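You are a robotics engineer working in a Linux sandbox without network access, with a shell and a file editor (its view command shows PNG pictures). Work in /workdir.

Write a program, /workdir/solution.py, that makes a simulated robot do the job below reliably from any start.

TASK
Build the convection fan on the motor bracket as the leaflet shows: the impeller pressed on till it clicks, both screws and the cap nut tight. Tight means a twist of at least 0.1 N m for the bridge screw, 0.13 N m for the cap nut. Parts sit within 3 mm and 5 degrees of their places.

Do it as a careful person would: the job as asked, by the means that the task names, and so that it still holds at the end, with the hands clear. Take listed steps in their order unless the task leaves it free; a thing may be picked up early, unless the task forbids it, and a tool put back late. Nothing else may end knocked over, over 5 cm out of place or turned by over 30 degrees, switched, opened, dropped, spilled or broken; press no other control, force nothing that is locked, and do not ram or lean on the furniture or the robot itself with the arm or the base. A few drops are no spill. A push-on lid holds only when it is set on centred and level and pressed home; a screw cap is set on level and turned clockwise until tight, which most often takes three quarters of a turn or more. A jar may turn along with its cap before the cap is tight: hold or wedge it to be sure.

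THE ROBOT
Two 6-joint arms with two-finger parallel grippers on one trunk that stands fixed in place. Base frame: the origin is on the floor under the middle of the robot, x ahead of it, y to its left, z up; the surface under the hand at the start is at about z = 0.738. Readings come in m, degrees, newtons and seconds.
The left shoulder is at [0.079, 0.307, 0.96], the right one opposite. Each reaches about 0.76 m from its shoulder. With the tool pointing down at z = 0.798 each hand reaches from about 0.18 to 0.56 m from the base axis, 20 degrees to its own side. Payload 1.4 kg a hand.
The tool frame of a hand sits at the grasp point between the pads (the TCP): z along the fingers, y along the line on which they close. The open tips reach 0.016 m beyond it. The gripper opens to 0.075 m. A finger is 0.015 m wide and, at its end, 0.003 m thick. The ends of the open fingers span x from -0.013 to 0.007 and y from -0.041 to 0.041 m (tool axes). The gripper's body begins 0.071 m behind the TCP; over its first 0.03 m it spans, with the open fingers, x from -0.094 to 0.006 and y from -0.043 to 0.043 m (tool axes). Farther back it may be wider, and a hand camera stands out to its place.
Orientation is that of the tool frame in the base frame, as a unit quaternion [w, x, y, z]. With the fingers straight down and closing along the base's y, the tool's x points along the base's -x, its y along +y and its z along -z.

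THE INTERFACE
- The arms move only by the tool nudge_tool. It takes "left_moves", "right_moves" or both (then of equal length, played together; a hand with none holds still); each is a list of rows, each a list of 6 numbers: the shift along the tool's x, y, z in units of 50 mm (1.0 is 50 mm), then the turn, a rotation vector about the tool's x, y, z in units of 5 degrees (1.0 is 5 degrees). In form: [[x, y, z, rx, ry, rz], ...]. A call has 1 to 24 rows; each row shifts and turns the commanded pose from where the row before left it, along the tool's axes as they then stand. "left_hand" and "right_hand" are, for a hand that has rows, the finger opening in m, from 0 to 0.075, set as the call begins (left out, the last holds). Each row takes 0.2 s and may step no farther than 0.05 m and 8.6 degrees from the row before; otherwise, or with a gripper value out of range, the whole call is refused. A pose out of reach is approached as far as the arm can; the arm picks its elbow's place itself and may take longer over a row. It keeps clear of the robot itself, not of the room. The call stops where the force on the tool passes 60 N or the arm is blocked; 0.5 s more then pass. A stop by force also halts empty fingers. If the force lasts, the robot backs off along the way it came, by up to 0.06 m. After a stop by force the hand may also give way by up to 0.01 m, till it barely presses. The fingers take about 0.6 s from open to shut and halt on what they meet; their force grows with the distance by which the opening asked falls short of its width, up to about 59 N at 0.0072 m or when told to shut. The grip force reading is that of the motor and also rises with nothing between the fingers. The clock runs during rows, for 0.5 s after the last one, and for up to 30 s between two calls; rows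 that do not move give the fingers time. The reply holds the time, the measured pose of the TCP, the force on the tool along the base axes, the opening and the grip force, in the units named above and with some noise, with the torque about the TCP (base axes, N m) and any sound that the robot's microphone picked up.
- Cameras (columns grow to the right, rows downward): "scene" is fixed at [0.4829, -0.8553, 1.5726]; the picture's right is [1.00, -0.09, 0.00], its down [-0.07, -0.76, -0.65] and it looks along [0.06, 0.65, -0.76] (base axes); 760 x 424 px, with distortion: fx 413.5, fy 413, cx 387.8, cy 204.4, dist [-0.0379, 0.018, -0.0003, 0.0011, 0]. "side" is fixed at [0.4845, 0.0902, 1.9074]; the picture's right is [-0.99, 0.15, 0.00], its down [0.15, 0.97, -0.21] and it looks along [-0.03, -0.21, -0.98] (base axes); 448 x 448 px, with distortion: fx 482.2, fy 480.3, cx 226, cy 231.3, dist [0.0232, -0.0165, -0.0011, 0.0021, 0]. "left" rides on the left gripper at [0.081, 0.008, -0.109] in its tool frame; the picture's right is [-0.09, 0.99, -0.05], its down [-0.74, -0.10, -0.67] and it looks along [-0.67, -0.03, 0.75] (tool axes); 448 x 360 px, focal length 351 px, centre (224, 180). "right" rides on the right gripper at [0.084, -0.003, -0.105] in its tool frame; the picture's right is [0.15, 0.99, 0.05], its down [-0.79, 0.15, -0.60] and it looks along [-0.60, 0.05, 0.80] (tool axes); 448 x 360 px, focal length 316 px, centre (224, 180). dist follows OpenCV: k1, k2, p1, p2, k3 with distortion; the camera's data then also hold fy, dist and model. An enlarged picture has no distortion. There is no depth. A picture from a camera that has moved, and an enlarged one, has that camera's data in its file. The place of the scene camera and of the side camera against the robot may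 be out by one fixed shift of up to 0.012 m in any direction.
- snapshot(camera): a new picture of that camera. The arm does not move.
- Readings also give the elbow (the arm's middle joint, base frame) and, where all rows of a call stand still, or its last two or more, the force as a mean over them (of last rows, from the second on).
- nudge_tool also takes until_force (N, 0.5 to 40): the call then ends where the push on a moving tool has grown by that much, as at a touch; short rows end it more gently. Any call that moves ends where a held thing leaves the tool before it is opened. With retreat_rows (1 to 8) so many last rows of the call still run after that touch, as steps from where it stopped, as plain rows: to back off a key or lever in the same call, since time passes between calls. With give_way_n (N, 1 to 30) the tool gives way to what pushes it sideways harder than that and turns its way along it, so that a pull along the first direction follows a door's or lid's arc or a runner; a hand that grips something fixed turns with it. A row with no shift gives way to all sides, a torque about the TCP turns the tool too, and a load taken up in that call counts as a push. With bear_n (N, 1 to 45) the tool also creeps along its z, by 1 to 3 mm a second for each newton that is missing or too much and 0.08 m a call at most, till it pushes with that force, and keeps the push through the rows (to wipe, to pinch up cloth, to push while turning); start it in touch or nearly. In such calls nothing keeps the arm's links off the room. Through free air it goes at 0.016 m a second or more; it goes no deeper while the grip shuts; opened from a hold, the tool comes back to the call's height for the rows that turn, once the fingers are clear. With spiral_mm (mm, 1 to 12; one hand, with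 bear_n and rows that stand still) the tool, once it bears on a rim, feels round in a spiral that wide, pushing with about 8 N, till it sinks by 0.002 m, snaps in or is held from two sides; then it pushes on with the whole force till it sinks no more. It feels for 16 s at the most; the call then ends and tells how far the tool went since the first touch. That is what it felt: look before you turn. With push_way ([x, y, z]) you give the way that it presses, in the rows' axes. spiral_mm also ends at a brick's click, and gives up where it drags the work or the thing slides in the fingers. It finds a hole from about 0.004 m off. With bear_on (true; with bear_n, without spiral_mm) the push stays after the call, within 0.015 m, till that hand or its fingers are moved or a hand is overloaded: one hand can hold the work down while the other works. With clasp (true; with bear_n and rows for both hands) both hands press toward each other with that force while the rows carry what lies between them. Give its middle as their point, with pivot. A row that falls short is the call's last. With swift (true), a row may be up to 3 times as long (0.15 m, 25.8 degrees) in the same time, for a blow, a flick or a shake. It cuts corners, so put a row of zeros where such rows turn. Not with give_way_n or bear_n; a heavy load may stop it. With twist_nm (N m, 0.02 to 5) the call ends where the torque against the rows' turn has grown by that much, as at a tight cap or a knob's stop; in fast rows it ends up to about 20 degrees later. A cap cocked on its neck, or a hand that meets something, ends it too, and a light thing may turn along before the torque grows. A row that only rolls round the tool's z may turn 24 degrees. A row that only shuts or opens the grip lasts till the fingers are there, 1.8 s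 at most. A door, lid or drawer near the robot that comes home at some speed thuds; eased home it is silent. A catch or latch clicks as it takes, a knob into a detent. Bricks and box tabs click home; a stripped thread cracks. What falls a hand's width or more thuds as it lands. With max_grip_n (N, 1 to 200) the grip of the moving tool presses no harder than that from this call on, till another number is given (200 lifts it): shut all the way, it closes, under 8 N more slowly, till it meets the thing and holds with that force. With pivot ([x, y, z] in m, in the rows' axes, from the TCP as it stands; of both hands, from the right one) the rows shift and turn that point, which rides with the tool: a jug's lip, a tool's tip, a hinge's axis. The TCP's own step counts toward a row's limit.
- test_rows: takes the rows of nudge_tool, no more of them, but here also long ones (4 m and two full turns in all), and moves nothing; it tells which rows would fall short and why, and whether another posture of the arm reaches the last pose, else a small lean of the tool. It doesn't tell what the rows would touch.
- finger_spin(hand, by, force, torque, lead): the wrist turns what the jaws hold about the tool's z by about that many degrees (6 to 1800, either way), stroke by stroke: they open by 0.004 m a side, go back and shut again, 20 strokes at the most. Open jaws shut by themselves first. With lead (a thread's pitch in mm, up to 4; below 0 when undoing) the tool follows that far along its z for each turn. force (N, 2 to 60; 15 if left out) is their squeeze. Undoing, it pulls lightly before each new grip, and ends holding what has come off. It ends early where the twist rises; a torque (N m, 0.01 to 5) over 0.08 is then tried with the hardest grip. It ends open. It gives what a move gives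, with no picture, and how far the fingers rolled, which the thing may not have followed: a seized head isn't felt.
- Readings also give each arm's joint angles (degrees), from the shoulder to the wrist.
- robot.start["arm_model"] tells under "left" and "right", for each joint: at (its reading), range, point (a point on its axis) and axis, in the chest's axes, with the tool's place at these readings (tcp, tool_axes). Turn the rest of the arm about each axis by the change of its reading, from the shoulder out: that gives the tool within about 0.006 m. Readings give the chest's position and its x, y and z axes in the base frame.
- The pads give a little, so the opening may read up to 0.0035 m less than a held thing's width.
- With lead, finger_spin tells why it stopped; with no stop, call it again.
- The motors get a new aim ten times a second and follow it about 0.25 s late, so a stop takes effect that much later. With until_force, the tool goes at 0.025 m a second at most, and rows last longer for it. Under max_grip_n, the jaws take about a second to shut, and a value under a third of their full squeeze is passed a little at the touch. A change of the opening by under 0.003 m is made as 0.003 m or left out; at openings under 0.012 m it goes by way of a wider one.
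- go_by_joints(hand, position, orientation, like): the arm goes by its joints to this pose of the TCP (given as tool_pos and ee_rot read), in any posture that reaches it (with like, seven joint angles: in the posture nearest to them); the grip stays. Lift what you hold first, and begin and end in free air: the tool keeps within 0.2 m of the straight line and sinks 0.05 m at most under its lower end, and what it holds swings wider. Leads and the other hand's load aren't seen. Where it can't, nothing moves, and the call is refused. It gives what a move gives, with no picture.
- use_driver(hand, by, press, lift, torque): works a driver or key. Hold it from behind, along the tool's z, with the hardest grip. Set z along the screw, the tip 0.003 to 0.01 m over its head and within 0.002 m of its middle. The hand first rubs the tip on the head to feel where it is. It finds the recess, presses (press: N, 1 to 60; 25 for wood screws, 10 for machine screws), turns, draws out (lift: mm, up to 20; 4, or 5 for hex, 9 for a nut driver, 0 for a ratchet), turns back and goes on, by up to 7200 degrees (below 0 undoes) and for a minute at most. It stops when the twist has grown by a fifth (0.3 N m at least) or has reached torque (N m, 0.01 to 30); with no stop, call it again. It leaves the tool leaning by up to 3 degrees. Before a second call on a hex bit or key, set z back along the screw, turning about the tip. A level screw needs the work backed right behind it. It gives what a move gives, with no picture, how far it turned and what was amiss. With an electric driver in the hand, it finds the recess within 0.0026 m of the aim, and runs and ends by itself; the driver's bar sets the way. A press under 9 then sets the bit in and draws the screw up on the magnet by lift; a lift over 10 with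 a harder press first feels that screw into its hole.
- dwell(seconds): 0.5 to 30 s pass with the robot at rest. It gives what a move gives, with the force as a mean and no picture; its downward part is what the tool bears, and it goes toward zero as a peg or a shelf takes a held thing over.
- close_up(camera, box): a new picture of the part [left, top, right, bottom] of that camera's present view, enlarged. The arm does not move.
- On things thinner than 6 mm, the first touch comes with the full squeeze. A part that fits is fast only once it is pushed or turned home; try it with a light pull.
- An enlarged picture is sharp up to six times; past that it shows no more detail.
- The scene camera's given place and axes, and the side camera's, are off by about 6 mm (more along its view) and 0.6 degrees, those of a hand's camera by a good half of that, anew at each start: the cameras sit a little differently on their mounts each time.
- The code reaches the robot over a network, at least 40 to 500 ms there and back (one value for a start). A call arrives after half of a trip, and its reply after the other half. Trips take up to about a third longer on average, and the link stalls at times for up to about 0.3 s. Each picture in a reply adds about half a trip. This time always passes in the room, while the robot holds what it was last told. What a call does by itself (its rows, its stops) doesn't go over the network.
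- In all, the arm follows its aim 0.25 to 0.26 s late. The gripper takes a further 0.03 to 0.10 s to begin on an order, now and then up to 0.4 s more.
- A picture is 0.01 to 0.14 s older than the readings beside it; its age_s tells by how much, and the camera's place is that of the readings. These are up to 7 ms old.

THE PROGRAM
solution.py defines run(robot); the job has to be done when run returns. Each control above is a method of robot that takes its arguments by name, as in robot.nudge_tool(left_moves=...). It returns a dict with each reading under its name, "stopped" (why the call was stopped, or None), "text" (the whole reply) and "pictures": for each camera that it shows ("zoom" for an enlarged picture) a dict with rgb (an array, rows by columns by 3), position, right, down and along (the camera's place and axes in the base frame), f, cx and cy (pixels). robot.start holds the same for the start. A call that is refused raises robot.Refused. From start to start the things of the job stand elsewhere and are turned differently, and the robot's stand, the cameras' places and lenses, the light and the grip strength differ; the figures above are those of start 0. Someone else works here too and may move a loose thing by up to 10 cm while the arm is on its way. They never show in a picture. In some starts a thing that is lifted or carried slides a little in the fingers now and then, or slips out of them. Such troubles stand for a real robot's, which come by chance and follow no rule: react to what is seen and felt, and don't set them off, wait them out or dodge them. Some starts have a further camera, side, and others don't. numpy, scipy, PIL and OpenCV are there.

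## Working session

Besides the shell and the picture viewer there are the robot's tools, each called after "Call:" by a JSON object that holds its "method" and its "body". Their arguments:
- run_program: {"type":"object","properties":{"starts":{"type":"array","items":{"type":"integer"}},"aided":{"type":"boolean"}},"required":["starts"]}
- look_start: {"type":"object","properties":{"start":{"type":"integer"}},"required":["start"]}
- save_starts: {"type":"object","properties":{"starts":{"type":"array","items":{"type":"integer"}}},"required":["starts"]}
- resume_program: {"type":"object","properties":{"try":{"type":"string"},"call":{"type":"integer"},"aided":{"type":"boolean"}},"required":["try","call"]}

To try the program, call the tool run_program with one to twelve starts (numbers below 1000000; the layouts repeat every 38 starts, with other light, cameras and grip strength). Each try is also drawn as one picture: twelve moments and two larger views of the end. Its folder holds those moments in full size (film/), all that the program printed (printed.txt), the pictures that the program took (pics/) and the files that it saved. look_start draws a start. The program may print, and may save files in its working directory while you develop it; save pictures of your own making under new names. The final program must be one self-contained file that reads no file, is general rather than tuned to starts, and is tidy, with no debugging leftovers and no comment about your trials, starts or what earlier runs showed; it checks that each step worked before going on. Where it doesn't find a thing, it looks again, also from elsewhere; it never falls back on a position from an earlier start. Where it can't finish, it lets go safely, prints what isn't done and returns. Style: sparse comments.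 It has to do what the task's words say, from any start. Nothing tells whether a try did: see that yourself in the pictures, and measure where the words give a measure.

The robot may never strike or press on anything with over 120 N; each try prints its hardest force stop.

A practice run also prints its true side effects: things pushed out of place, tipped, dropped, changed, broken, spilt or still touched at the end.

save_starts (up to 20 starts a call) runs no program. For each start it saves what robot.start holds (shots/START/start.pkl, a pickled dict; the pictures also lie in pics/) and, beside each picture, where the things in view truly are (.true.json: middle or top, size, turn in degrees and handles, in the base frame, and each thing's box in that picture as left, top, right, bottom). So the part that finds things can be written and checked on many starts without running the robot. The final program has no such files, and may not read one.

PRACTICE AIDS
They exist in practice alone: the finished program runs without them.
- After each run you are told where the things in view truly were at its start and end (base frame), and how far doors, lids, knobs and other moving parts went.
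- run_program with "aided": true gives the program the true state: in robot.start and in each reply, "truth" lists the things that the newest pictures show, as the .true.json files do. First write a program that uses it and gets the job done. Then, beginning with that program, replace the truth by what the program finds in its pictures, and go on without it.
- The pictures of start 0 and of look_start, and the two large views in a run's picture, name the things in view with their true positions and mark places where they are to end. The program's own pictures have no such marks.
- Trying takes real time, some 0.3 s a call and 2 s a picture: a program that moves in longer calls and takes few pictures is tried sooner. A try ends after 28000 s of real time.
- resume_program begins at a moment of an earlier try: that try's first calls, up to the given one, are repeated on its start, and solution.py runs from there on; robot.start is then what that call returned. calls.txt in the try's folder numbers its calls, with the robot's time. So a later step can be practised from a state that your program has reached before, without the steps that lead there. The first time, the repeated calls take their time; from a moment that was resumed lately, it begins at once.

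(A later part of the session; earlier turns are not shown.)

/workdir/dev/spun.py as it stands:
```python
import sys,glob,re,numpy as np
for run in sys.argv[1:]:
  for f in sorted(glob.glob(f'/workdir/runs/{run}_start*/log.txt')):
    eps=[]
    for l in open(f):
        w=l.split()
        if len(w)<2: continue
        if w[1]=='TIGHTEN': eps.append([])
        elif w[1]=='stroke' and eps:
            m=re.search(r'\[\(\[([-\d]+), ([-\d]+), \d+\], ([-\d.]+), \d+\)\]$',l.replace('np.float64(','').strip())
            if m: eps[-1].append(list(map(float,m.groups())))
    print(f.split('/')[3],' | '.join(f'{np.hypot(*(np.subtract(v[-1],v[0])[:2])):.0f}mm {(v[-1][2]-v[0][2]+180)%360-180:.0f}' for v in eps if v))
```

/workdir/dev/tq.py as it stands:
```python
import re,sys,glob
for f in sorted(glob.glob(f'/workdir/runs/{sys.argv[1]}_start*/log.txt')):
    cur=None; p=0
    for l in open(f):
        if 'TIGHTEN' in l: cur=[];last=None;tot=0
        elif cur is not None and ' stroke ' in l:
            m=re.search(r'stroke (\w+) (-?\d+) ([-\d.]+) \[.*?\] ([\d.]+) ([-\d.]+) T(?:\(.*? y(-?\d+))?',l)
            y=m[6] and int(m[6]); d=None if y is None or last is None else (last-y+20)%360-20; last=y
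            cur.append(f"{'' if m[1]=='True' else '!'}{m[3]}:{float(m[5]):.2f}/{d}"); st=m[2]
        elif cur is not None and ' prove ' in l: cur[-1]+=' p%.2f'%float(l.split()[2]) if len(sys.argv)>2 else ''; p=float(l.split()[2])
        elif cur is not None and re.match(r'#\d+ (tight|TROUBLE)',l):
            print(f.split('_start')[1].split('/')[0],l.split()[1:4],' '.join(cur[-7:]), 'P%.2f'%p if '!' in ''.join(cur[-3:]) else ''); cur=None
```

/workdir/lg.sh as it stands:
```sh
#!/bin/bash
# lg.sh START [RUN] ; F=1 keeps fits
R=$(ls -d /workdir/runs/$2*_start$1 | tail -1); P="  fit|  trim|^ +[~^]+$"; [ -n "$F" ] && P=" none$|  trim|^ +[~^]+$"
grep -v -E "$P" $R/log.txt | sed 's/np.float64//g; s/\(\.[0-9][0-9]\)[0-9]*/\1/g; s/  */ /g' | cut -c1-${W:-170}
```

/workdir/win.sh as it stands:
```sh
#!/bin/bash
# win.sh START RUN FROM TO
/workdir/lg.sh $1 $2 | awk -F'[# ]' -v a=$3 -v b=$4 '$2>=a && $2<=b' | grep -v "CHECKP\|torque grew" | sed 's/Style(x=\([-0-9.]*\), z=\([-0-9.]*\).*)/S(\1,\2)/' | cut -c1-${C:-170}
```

View /workdir/pics/m.png

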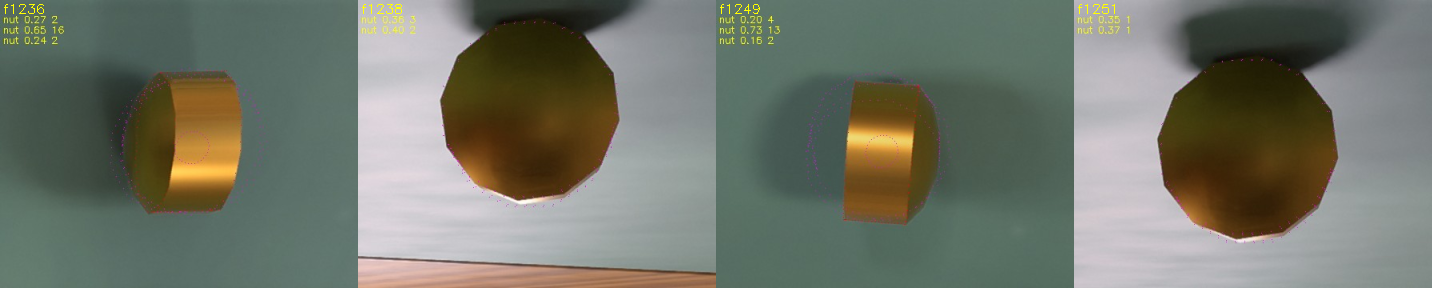

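```bash
cd /workdir; ./win.sh 44 044 725 1035 | grep -v -E "cand|confirm|shifted|touch" | cut -c1-150; echo ...;  ./win.sh 44 044 2177 2355 | grep -v -E "cand|confirm|shifted|touch" | cut -c1-150
```

```text
#728 PLAN screw 1.52
#728 PICK screw [ 418.12 -226.95 730.61] right tilt 45.0 room 10.00 cost 0.85 S(0,13.8) q [ -2.46 26.62 57.
#739 pick miss [-0.31 -0.07 0.19]
#740 width 9.4 57.1 [([412, -71, 789], -177.0, 0), ([410, -238, 734], 129.0, 76)]
#741 MOUNT screw right short 0.0 q [ 9.24 53.89 -13.7 63.4 -28.13 58.29]
#758 peck screw [-0.29 -0.11 -3.75] [-1.9, -1.3, 1.0] T(25,-1,60 y24 t3)
#759 slid 0.0 [-1.49 2.41 1.74] [1.7, -0.9, 4.4] T(25,-1,60 y24 t2)
#762 bedded [-0.68 1.38 2.86] T(25,-1,60 y24 t2)
#775 seated False [23.82 -0.53 79.33] [-1.92 -0.65] T(25,1,57 y25 t21)
#775 TROUBLE the screw is not home [([474, 129, 737], -124.0, 0)]
#777 PLAN screw 0.52
#777 PICK screw [ 422.02 -117.73 807.77] right tilt 0.0 room 7.76 cost 0.27 S(0,13.8) q [21.3 36.15 0.44 49
#782 TROUBLE the screw cannot be made out between the fingers [([633, -23, 740], -81.0, 0)]
#784 PLAN screw 0.86
#784 PICK screw [ 422.24 -117.39 800. ] right tilt 0.0 room 10.00 cost 0.61 S(0,13.8) q [20.24 33.1 7.37 45
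#793 pick miss [ 0.36 -0.61 0.27]
#794 width 0.0 43.9 [([412, -71, 789], -174.0, 0), ([422, -120, 795], 3.0, 23)]
#795 TROUBLE the grip on the screw missed [([633, -23, 740], -81.0, 0)]
#797 PLAN screw 1.66
#797 PICK screw [ 421.78 -111.44 792.85] right tilt -25.0 room 4.86 cost 1.08 S(0,13.8) q [ 10.84 41.3 4.48
#805 pick miss [ 0.14 -0.48 -0.31]
#806 width 2.59 56.6 [([412, -71, 789], -174.0, 0), ([423, -120, 795], -11.0, 30)]
#807 TROUBLE the grip on the screw missed [([633, -23, 740], -81.0, 0)]
#809 PLAN screw 2.14
#809 PICK screw [ 422.01 -111.75 792.21] right tilt 39.0 room 6.01 cost 0.98 S(0,13.8) q [ 16.58 25.3 25.79
#813 TROUBLE the screw is not where it should be [([412, -71, 789], -174.0, 0), ([422, -120, 795], -1.0, 24)]
#814 SEARCH screw [array([ 0.42, -0.11, 0.8 ])] False [([412, -71, 789], -174.0, 0), ([422, -120, 795], -1.0, 24)]
#842 FOUND screw [426.27 -75.06 775.65] 0.2 stator [([412, -71, 789], -174.0, 0), ([422, -120, 795], -1.0, 24)]
#873 FOUND screw [ 425.07 -115.83 800.35] -1.0 bridge [([412, -71, 789], -174.0, 0), ([422, -120, 795], -1.0, 24)]
#895 FOUND screw [ 389.63 -169.8 739.85] 0.2 bracket [([412, -71, 789], -174.0, 0), ([422, -120, 795], -1.0, 24)]
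#913 SEARCH screw [array([ 0.42, -0.11, 0.8 ])] True [([412, -71, 789], -174.0, 0)]
#943 FOUND screw [428.12 -81.71 775.66] 0.2 stator [([412, -71, 789], -174.0, 0), ([422, -120, 795], -1.0, 24)]
#978 FOUND screw [ 425.21 -115.82 800.34] -1.0 bridge [([412, -71, 789], -174.0, 0), ([422, -120, 795], -1.0, 24)]
#987 FOUND screw [428.01 -81.23 775.66] 0.2 stator [([412, -71, 789], -174.0, 0), ([422, -120, 795], -1.0, 24)]
#1020 FOUND screw [ 780.75 -101.2 732.97] 0.2 None [([412, -71, 789], -174.0, 0)]
#1020 PLAN screw inf
#1020 DRAW screw right [ 0. 60. -60.] [-0. 0. 0.] [-33.81 9.06 0. ] 16.35 [([412, -71, 789], -174.0, 0)]
#1030 TROUBLE the screw is not where it should be [([412, -71, 789], -174.0, 0)]
#1031 SEARCH screw [array([ 0.78, -0.1 , 0.73])] False [([412, -71, 789], -174.0, 0)]
...
#2177 TROUBLE the screw is not to be found [([590, 520, 732], 0, 0), ([602, 627, 732], 0, 0)]
#2178 SEARCH screw [array([ 0.78, -0.1 , 0.73])] True [([412, -71, 789], -174.0, 0)]
#2196 FOUND screw [ 780.47 -101.32 733.22] 0.2 None [([412, -71, 789], -174.0, 0)]
#2196 PLAN screw inf
#2196 DRAW screw right [ 0. 60. -60.] [-0. 0. 0.] [-33.81 9.06 0. ] 16.31 [([412, -71, 789], -174.0, 0)]
#2205 TROUBLE the screw is not where it should be [([412, -71, 789], -174.0, 0)]
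#2206 SEARCH screw [array([ 0.78, -0.1 , 0.73])] False [([412, -71, 789], -174.0, 0)]
#2280 FOUND screw [ 429.02 -112.74 796.89] 0.2 bridge [([412, -71, 789], -174.0, 0), ([422, -120, 795], -1.0, 24)]
#2285 PLAN screw 1.39
#2285 PICK screw [ 435.57 -107.71 794.82] right tilt 56.0 room 4.96 cost 1.01 S(0,13.8) q [ 21.87 18.63 59.
#2296 pick miss [1.1 0.66 1.93]
#2297 width 9.6 56.7 [([412, -71, 789], -174.0, 0), ([422, -121, 795], -3.0, 19)]
#2298 MOUNT screw right short 0.0 q [ 14.6 51.74 -16.19 63.02 -15.67 50.48]
#2318 peck screw [-0.81 0.6 -2.3 ] [-1.7, 0.2, 1.6] T(19,-6,65 y-133 t97)
#2319 stuck -3.0 [-0.04 2.22 3.45] [2.1, -0.7, 6.0] T(19,-7,64 y-133 t97)
#2322 stuck -3.0 [-5.75 2. 3.54] [0.6, -0.1, 4.3] T(17,-12,65 y-134 t98)
#2325 stuck -3.0 [-4.88 3.83 2.96] [3.7, 0.9, 7.2] T(14,-12,65 y-134 t98)
#2328 stuck -3.0 [-2.66 2.91 3.14] [1.9, 0.5, 4.3] T(18,-9,65 y-133 t97)
#2331 stuck -3.0 [-0.65 2.48 3.26] [0.5, 0.8, 4.4] T(19,-7,64 y-132 t97)
#2333 slid 0.0 [-1.92 2.37 5.02] [1.5, 1.1, 3.1] T(18,-9,65 y-133 t97)
#2333 TROUBLE the screw does not go in far enough [([633, -23, 740], -81.0, 0)]
#2337 MOUNT screw right short 3.0 q [ 12.99 45.57 -4.5 53.97 -18.55 64.18]
#2348 TROUBLE the screw has slid in the fingers [([633, -23, 740], -81.0, 0)]
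#2352 TROUBLE there is no place to set the screw down [([633, -23, 740], -81.0, 0)]
```

```bash
cd /workdir && wc -l src/*.py && cat build.sh && cat dev/full.py && cat dev/debug.py && python3 dev/tq.py 044 && python3 dev/spun.py 044
```

```text
   146 src/a_geom.py
   124 src/b_shapes.py
    68 src/c_parts.py
   197 src/d_vision.py
   101 src/e_belief.py
   273 src/f_arm.py
   134 src/g_world.py
   129 src/h_space.py
   219 src/i_plan.py
   688 src/j_skills.py
   343 src/k_find.py
   260 src/l_job.py
  2682 total
#!/bin/bash
cd /workdir; cat src/*.py > dev/core.py; cat dev/core.py dev/debug.py > dev/lib.py
if [ -n "$1" ]; then cat dev/lib.py "$@" > solution.py; else cp dev/core.py solution.py; fi
python3 -m py_compile solution.py
LIMIT = 7000
def main(robot):
    global KEEP
    KEEP = False
    import os
    say('cwd', os.getcwd(), list(robot.start['pictures']))
    if int(robot.start['left_tool_pos'][0] * 1e4) % 5 == 0: robot.start['pictures'].pop('side', None); say('NO SIDE')
    B = Builder(robot)
    try: B.build(); say('DONE')
    except (Trouble, robot.Refused) as e: say('GAVE UP', e, _tb.format_exc()); print('GAVE UP', e)
    B.persist(B.finish)
    audit(B, robot)

# ======== development harness ========
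import pickle as _pk, time as _time, traceback as _tb
np.set_printoptions(suppress=True, precision=2, linewidth=200)
_OUT = None; _N = [0]; _PICS = []; _CALLS = []; TRUTH = {}; _FITS = []; SAVE_FITS = True; KEEP = True
NAMES = {'motor bracket': 'bracket', 'motor rotor': 'rotor', 'motor stator': 'stator', 'thrust bush': 'bush', 'bearing bridge': 'bridge', 'cooling disc': 'disc', 'shaft collar': 'collar', 'fiber washer': 'washer', 'bridge screw': 'screw', 'fan impeller': 'impeller', 'cap nut': 'nut', 'long spacer': 'long spacer', 'short spacer': 'short spacer'}
def say(*a):
    print(f'#{_N[0]}', *a, file=_OUT, flush=True)
_STD = ('tool_pos', 'ee_rot', 'contact_force', 'mean force', 'wrist_torque', 'grip_width', 'grasp_force', 'joint angles', 'elbow', 'chest', 'joints allow', 'times; it', 'taken', 'stops so far')
class Spy:
    def __init__(s, robot): s.r = robot; s.start = robot.start; s.Refused = robot.Refused
    def __getattr__(s, name):
        f = getattr(s.r, name)
        def call(**kw):
            _N[0] += 1
            r = f(**kw)
            ex = [l for l in r['text'].split('\n') if not l.startswith('t:') and not any(k in l.split(':')[0] for k in _STD)]
            if ex or r['stopped']: say('  REPLY', name, r['stopped'], ex)
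            if 'truth' in r: TRUTH['now'] = r['truth']
            _CALLS.append((_N[0], name, kw, {k: v for k, v in r.items() if k != 'pictures'}))
            return r
        return call
def draw(view, items, sc=1, im=None):
    if im is None: im = cv2.resize(np.ascontiguousarray(view.rgb[..., ::-1]), None, fx=sc, fy=sc, interpolation=cv2.INTER_CUBIC)
    for shapes, T, col, hid in items:
        P = outline(shapes, T, 4 * T[2, 3] / view.f)[0]; P = apply(T, P)
        if hid: P = P[~hid(P)]
        for x, y in view.pixels(P).clip(-9, 3000): cv2.circle(im, (int(round((x + .5) * sc - .5)), int(round((y + .5) * sc - .5))), sc // 2, col, -1)
    return im
_shoot = Bench.shoot
def shoot(self, camera, box=None):
    v = _shoot(self, camera, box); v.n = _N[0]; v.cam = camera
    if KEEP: _PICS.append(dict(n=v.n, cam=camera, png=cv2.imencode('.jpg', v.rgb, [1, 97])[1], f=v.f, cx=v.centre[0] + .5, cy=v.centre[1] + .5, C=v.frame.pose(), level=self.level(), arms=[(a.q.copy(), a.width, a.pose(), a.mount, a.camera.local(), a.play.copy(), a.held and a.held.kind) for a in self.arms], truth=TRUTH.get('now'), things=[(t.kind, t.pose()) for t in self.things]))
    return v
Bench.shoot = shoot
_match = match
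def match(view, shapes, guesses, hidden):
    fit = _match(view, shapes, guesses, hidden); expected = guesses[len(guesses) // 2][0]
    name = next((n for n, s in DRAWINGS.items() if s is shapes or shapes[0] in s), 'other')
    if hasattr(view, 'n') and SAVE_FITS:
        C = view.frame.pose()
        if fit:
            say(f'   fit {view.cam} {name} score {fit.score:.2f} n {fit.count} share {fit.share:.2f} strain {fit.strain:.1f} d', C[:3, :3] @ (fit.T[:3, 3] - expected[:3, 3]) / MM, (C @ expected)[:3, :3] @ untwist(inv(expected) @ fit.T)[3:] / DEG)
            _FITS.append(dict(n=view.n, name=name, T=fit.T, info=fit.info, pull=fit.pull, score=fit.score, strain=fit.strain))
        else: say(f'   fit {view.cam} {name} none')
        view.im = draw(view, [(shapes, fit.T, (0, 0, 255) if fit.good(.45) else (255, 0, 255), hidden)] if fit else [(shapes, expected, (255, 255, 0), hidden)], im=getattr(view, 'im', None)); view.k = getattr(view, 'k', 0) + 1
        if fit: cv2.putText(view.im, f'{name} {fit.score:.2f} {fit.strain:.0f}', (3, 15 + 13 * view.k), 0, .4, (0, 255, 255), 1)
        cv2.imwrite(f'f{view.n:04d}.jpg', view.im, [1, 90])
    return fit
def true_pose(t, level):
    k = NAMES[t['name']]; c = np.array(t['centre']); T = yawed(t['yaw'] * DEG, [c[0], c[1], level + (0.012 if k == 'washer' else 0)])
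    if k == 'stator': T = T @ pose([-0.016, 0, 0])
    if k == 'screw': T = T @ yawed(np.pi / 2) @ pose([-.0078, 0, 0]) @ LYING['screw']
    return T
def run(robot):
    global _OUT
    _OUT = open('log.txt', 'w'); t0 = _time.time()
    if 'truth' in robot.start: TRUTH['now'] = robot.start['truth']
    try: main(Spy(robot))
    except Exception: say(_tb.format_exc()); print('EXC', _tb.format_exc()[-300:])
    finally:
        say('real', _time.time() - t0, 'cpu', _time.process_time(), 'MB', __import__('resource').getrusage(0).ru_maxrss // 1024)
        _pk.dump((_CALLS, _FITS), open('log.pkl', 'wb'))
        for k in range(0, len(_PICS), 60): _pk.dump(_PICS[k:k + 60], open(f'pics{k // 60}.pkl', 'wb'))

def from_truth(B, robot):
    TR = [t for t in robot.start['truth'] if t['name'] in NAMES]
    level = np.mean([t['centre'][2] - t['size'][2] / 2 for t in TR if NAMES[t['name']] not in ('washer', 'screw')])
    B.top.T = pose(UP * level); B.belief.fade(B.top.own, .1, 0)
    for t in TR: B.add(NAMES[t['name']], true_pose(t, level), deviations(1.5, 0, 0, 1 if NAMES[t['name']] != 'screw' else 3))
    edge = min(t['centre'][0] for t in TR) - .03
    B.edge = edge
    B.mounted['bracket'] = next(t for t in B.things if t.kind == 'bracket')
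def calibrate(B):
    for A in B.arms: A.relax()
    for A in B.arms:
        br = min((t for t in B.things if t.kind in ('bracket', 'stator')), key=lambda t: norm(t.place() - A.base) + .1 * (t.kind == 'stator'))
        P = br.place() + UP * .01; far = max(0, norm((P - A.base)[:2]) - .42) * 150
        for w, (h, yaw, tilt) in zip((.075, .04, .075), [(.18, 0, 10), (.13, -30, 30), (.16, 60, 10)]):
            for extra in range(0, 40, 5):
                Rr = hand_axes(bearing(P - A.base), (tilt + extra) * DEG) @ rot(UP * yaw * DEG); T = pose(P - Rr @ np.array([-.5 * (h - .05), 0, h]), Rr)
                if slack(A.joints(T)) > 0 and Space(B, A).room(A.joints(T), w) > .02:
                    B.travel(A, T, w); v = B.shoot(A.side); B.measure_fingers(A, v); B.measure(v, br); break

class _P(_pk.Pickler):
    def persistent_id(s, o):
        if isinstance(o, Spy): return 'robot'
        if isinstance(o, type) and globals().get(o.__name__) is o and o.__module__ == Spy.__module__: return 'c:' + o.__name__
        if isinstance(o, Space): return 'none'
        if isinstance(o, np.ndarray):
            for k, v in SKINS.items():
                if v is o: return 's:' + k
        if isinstance(o, list):
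            for k, v in DRAWINGS.items():
                if v is o: return 'd:' + k
def save_state(obj):
    with open(f'state{_N[0]}.pkl', 'wb') as f: _P(f).dump(obj)
    say('CHECKPOINT')
Hold.blind, Hold.tries, Seat.tries, Seat.felt = False, 0, 0, False
def load_state(run, n, robot):
    class U(_pk.Unpickler):
        def persistent_load(s, p): return robot if p == 'robot' else None if p == 'none' else SKINS[p[2:]] if p[0] == 's' else globals()[p[2:]] if p[0] == 'c' else DRAWINGS[p[2:]]
    _N[0] = n
    return U(open(f'/workdir/runs/{run}/state{n}.pkl', 'rb')).load()
def DBG(*a): pass
def tr(kind):
    return [(np.round(np.array(t['centre']) * 1000).astype(int).tolist(), t.get('yaw', 0), t.get('tilt', 0)) for t in TRUTH.get('now', []) if NAMES.get(t['name']) == kind]
CZ = {'rotor': 59.4, 'long spacer': 8, 'stator': 14.5, 'short spacer': 6, 'bush': 5.25, 'bridge': 4.5, 'screw': 8.2, 'disc': 6, 'collar': 6, 'impeller': 9, 'washer': 2, 'nut': 8}
def rel(thing):
    "true place of the thing's origin in the bracket's frame (if upright), its yaw and tilt"
    b = tr('bracket'); t = tr(thing.kind)
    if b: TRUTH['b'] = b
    b = TRUTH.get('b')
    if not b or not t: return 'T?'
    c, yaw, tilt = min(t, key=lambda e: norm(np.array(e[0]) * MM - thing.place(thing.middle)))
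    p = rot(-UP * b[0][1] * DEG) @ (np.array(c) - b[0][0]) + [-16 * (thing.kind == 'stator'), 0, 29 - CZ.get(thing.kind, 29)]
    return f'T({p[0]:.0f},{p[1]:.0f},{p[2]:.0f} y{yaw:.0f} t{tilt})'
LIMIT = 1e9
def CHECKPOINT(B, pending):
    if _time.time() - _T0 > LIMIT: raise SystemError('time limit')
    if not pending and _N[0] > TRUTH.get('saved', -9) + 3: save_state(B); TRUTH['saved'] = _N[0]
_T0 = _time.time()

def audit(B, robot):
    for cam in B.fixed:
        T = robot.snapshot(camera=cam).get('truth', [])
        b = next((t for t in T if t['name'] == 'motor bracket'), None)
        if b: say('AUDIT', '; '.join(f"{NAMES[t['name']][:7]} {','.join('%.0f' % v for v in rot(-UP * b['yaw'] * DEG) @ (np.array(t['centre']) - b['centre']) / MM + [-16 * ('stator' in t['name']), 0, 29 - CZ[NAMES[t['name']]]])} t{t.get('tilt')}" for t in T if t['name'] in NAMES and t is not b)); break
_scan = Finder.scan
def scan(self, *a):
    if _time.time() - _T0 > LIMIT: raise SystemError('time limit')
    return _scan(self, *a)
Finder.scan = scan
40 ['tight', 'True', 'True'] 4.33:0.02/61 4.49:0.07/61 4.65:0.12/61 4.81:0.15/58 !4.97:0.26/59 !5.12:0.45/53 !5.28:0.33/8 P0.00
40 ['tight', 'True', 'True'] 3.87:0.00/86 4.09:0.03/87 4.32:0.03/88 4.55:0.03/87 4.78:0.09/85 !5.0:0.26/85 !5.22:0.35/46 P0.00
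40 ['tight', 'True', 'True'] !1.72:0.03/56 2.21:0.01/248 2.7:0.05/190 3.19:0.03/190 3.68:0.02/189 4.17:0.06/190 !4.19:0.08/10 P0.23
42 ['tight', 'True', 'True'] 4.06:0.03/78 4.26:0.05/79 4.47:0.03/79 4.67:0.09/77 !4.87:0.20/77 5.08:0.13/74 !5.28:0.28/3 P0.00
42 ['tight', 'True', 'True'] 4.07:0.06/87 4.3:0.08/86 4.52:0.05/89 4.75:0.10/86 4.97:0.15/81 !5.19:0.23/37 !5.42:0.19/1 P0.00
42 ['tight', 'True', 'True'] 3.4:0.07/190 3.89:0.03/191 4.37:0.05/189 4.86:0.01/190 !4.89:0.06/11 !4.92:0.03/59 !5.33:0.26/211 P0.25
43 ['TROUBLE', 'the', 'screw'] !4.08:0.25/76 4.28:0.16/76 !4.48:0.23/76 4.69:0.09/75 !4.89:0.19/75 !5.09:0.29/76 !5.29:0.47/48 P0.00
43 ['tight', 'True', 'True'] 4.39:0.04/63 4.55:0.04/62 4.71:0.07/62 4.87:0.12/61 !5.03:0.28/61 !5.19:0.48/59 !5.35:0.26/50 P0.00
44 ['tight', 'True', 'True'] 3.73:0.07/None 4.0:0.05/None 4.26:0.06/None 4.53:0.05/None 4.8:0.15/None !5.06:0.21/None 5.33:0.11/None P0.00
45 ['tight', 'True', 'True'] 3.95:0.06/78 4.15:0.12/77 4.36:0.04/79 4.56:0.09/77 4.76:0.15/79 !4.96:0.32/74 !5.16:0.44/36 P0.00
45 ['tight', 'True', 'True'] 4.27:0.05/62 4.43:0.06/63 4.6:0.05/64 4.77:0.12/62 !4.93:0.21/61 !5.09:0.22/61 !5.25:0.31/34 P0.00
45 ['tight', 'True', 'True'] 2.95:0.04/189 3.44:0.06/190 3.94:0.03/189 4.43:0.03/189 4.92:0.06/190 5.41:0.02/190 !5.65:0.26/92 P0.24
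46 ['tight', 'True', 'True'] 3.85:0.04/85 4.08:0.04/87 4.3:0.08/86 4.53:0.04/86 4.75:0.09/86 !4.98:0.22/84 !5.2:0.29/51 P0.00
46 ['tight', 'True', 'True'] 4.27:0.12/70 4.45:0.04/69 4.64:0.08/71 4.82:0.04/69 5.01:0.13/69 !5.19:0.25/65 !5.37:0.21/57 P0.00
46 ['tight', 'True', 'True'] 3.51:0.04/189 4.0:0.04/189 4.49:0.06/189 !4.51:0.03/12 5.01:0.03/237 !5.02:0.03/5 !5.32:0.29/162 P0.23
54 ['tight', 'True', 'True'] !4.23:0.24/61 !4.4:0.20/60 4.56:0.11/61 4.72:0.11/60 4.88:0.15/56 !5.04:0.20/59 !5.2:0.21/55 P0.00
54 ['tight', 'True', 'True'] 3.84:0.01/86 4.07:0.05/88 4.3:0.15/86 4.52:0.01/86 4.75:0.07/86 !4.97:0.24/85 !5.19:0.31/59 P0.00
54 ['tight', 'True', 'True'] 2.98:0.02/188 3.47:0.05/189 3.96:0.01/189 !3.98:0.03/7 4.47:0.02/236 4.96:0.05/189 !5.31:0.33/140 P0.22
58 ['TROUBLE', 'the', 'screw'] !4.25:0.23/61 4.41:0.18/61 4.58:0.08/62 4.74:0.14/59 4.9:0.18/60 !5.07:0.22/60 !5.23:0.32/52 P0.00
58 ['tight', 'True', 'True'] 4.44:0.01/62 4.61:-0.01/63 4.77:0.04/61 4.93:0.13/61 !5.09:0.27/61 !5.25:0.46/50 !5.41:0.27/49 P0.00
58 ['tight', 'True', 'True'] 2.94:0.04/191 3.43:0.03/190 3.92:0.02/190 4.41:0.01/190 4.9:0.05/190 5.39:0.04/190 !5.69:0.43/115 P0.30
66 ['tight', 'True', 'True'] 4.07:0.05/70 4.26:0.04/71 4.44:0.05/71 4.63:0.02/71 4.81:0.13/69 !4.99:0.24/68 !5.17:0.47/66 P0.00
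66 ['tight', 'True', 'True'] 4.07:0.06/78 4.28:0.06/78 4.48:0.03/78 4.69:0.04/78 4.9:0.14/78 !5.1:0.31/74 !5.3:0.27/51 P0.00
66 ['tight', 'True', 'True'] 2.95:0.01/190 3.44:0.06/190 3.93:0.03/190 4.42:0.05/189 4.91:0.00/190 5.4:0.05/189 !5.77:0.31/140 P0.29
69 ['tight', 'True', 'True'] !3.58:0.21/101 3.84:0.10/103 4.1:0.07/102 4.35:0.09/101 4.61:0.12/102 !4.87:0.35/100 !5.12:0.43/22 P0.00
69 ['tight', 'True', 'True'] 4.36:0.03/64 4.53:0.11/62 4.69:0.11/62 4.85:0.14/61 !5.01:0.30/60 !5.17:0.31/54 !5.33:0.27/0 P0.00
69 ['tight', 'True', 'True'] 3.21:0.07/165 3.64:0.00/157 4.06:0.04/165 4.48:0.02/166 !4.53:0.00/17 4.95:0.04/215 !5.25:0.33/117 P0.28
044_start40 1mm 0 | 0mm -1 | 0mm 0
044_start41 
044_start42 0mm 0 | 0mm 0 | 0mm 0
044_start43 21mm -23 | 21mm -42
044_start44 
044_start45 1mm -1 | 1mm 0 | 0mm 0
044_start46 0mm 0 | 0mm 0 | 0mm 0
044_start54 3mm 0 | 1mm 0 | 5mm 2
044_start58 17mm -19 | 5mm -4 | 13mm -8
044_start62 
044_start66 0mm 0 | 1mm 0 | 0mm 0
044_start69 0mm 0 | 0mm 0 | 0mm 0
```

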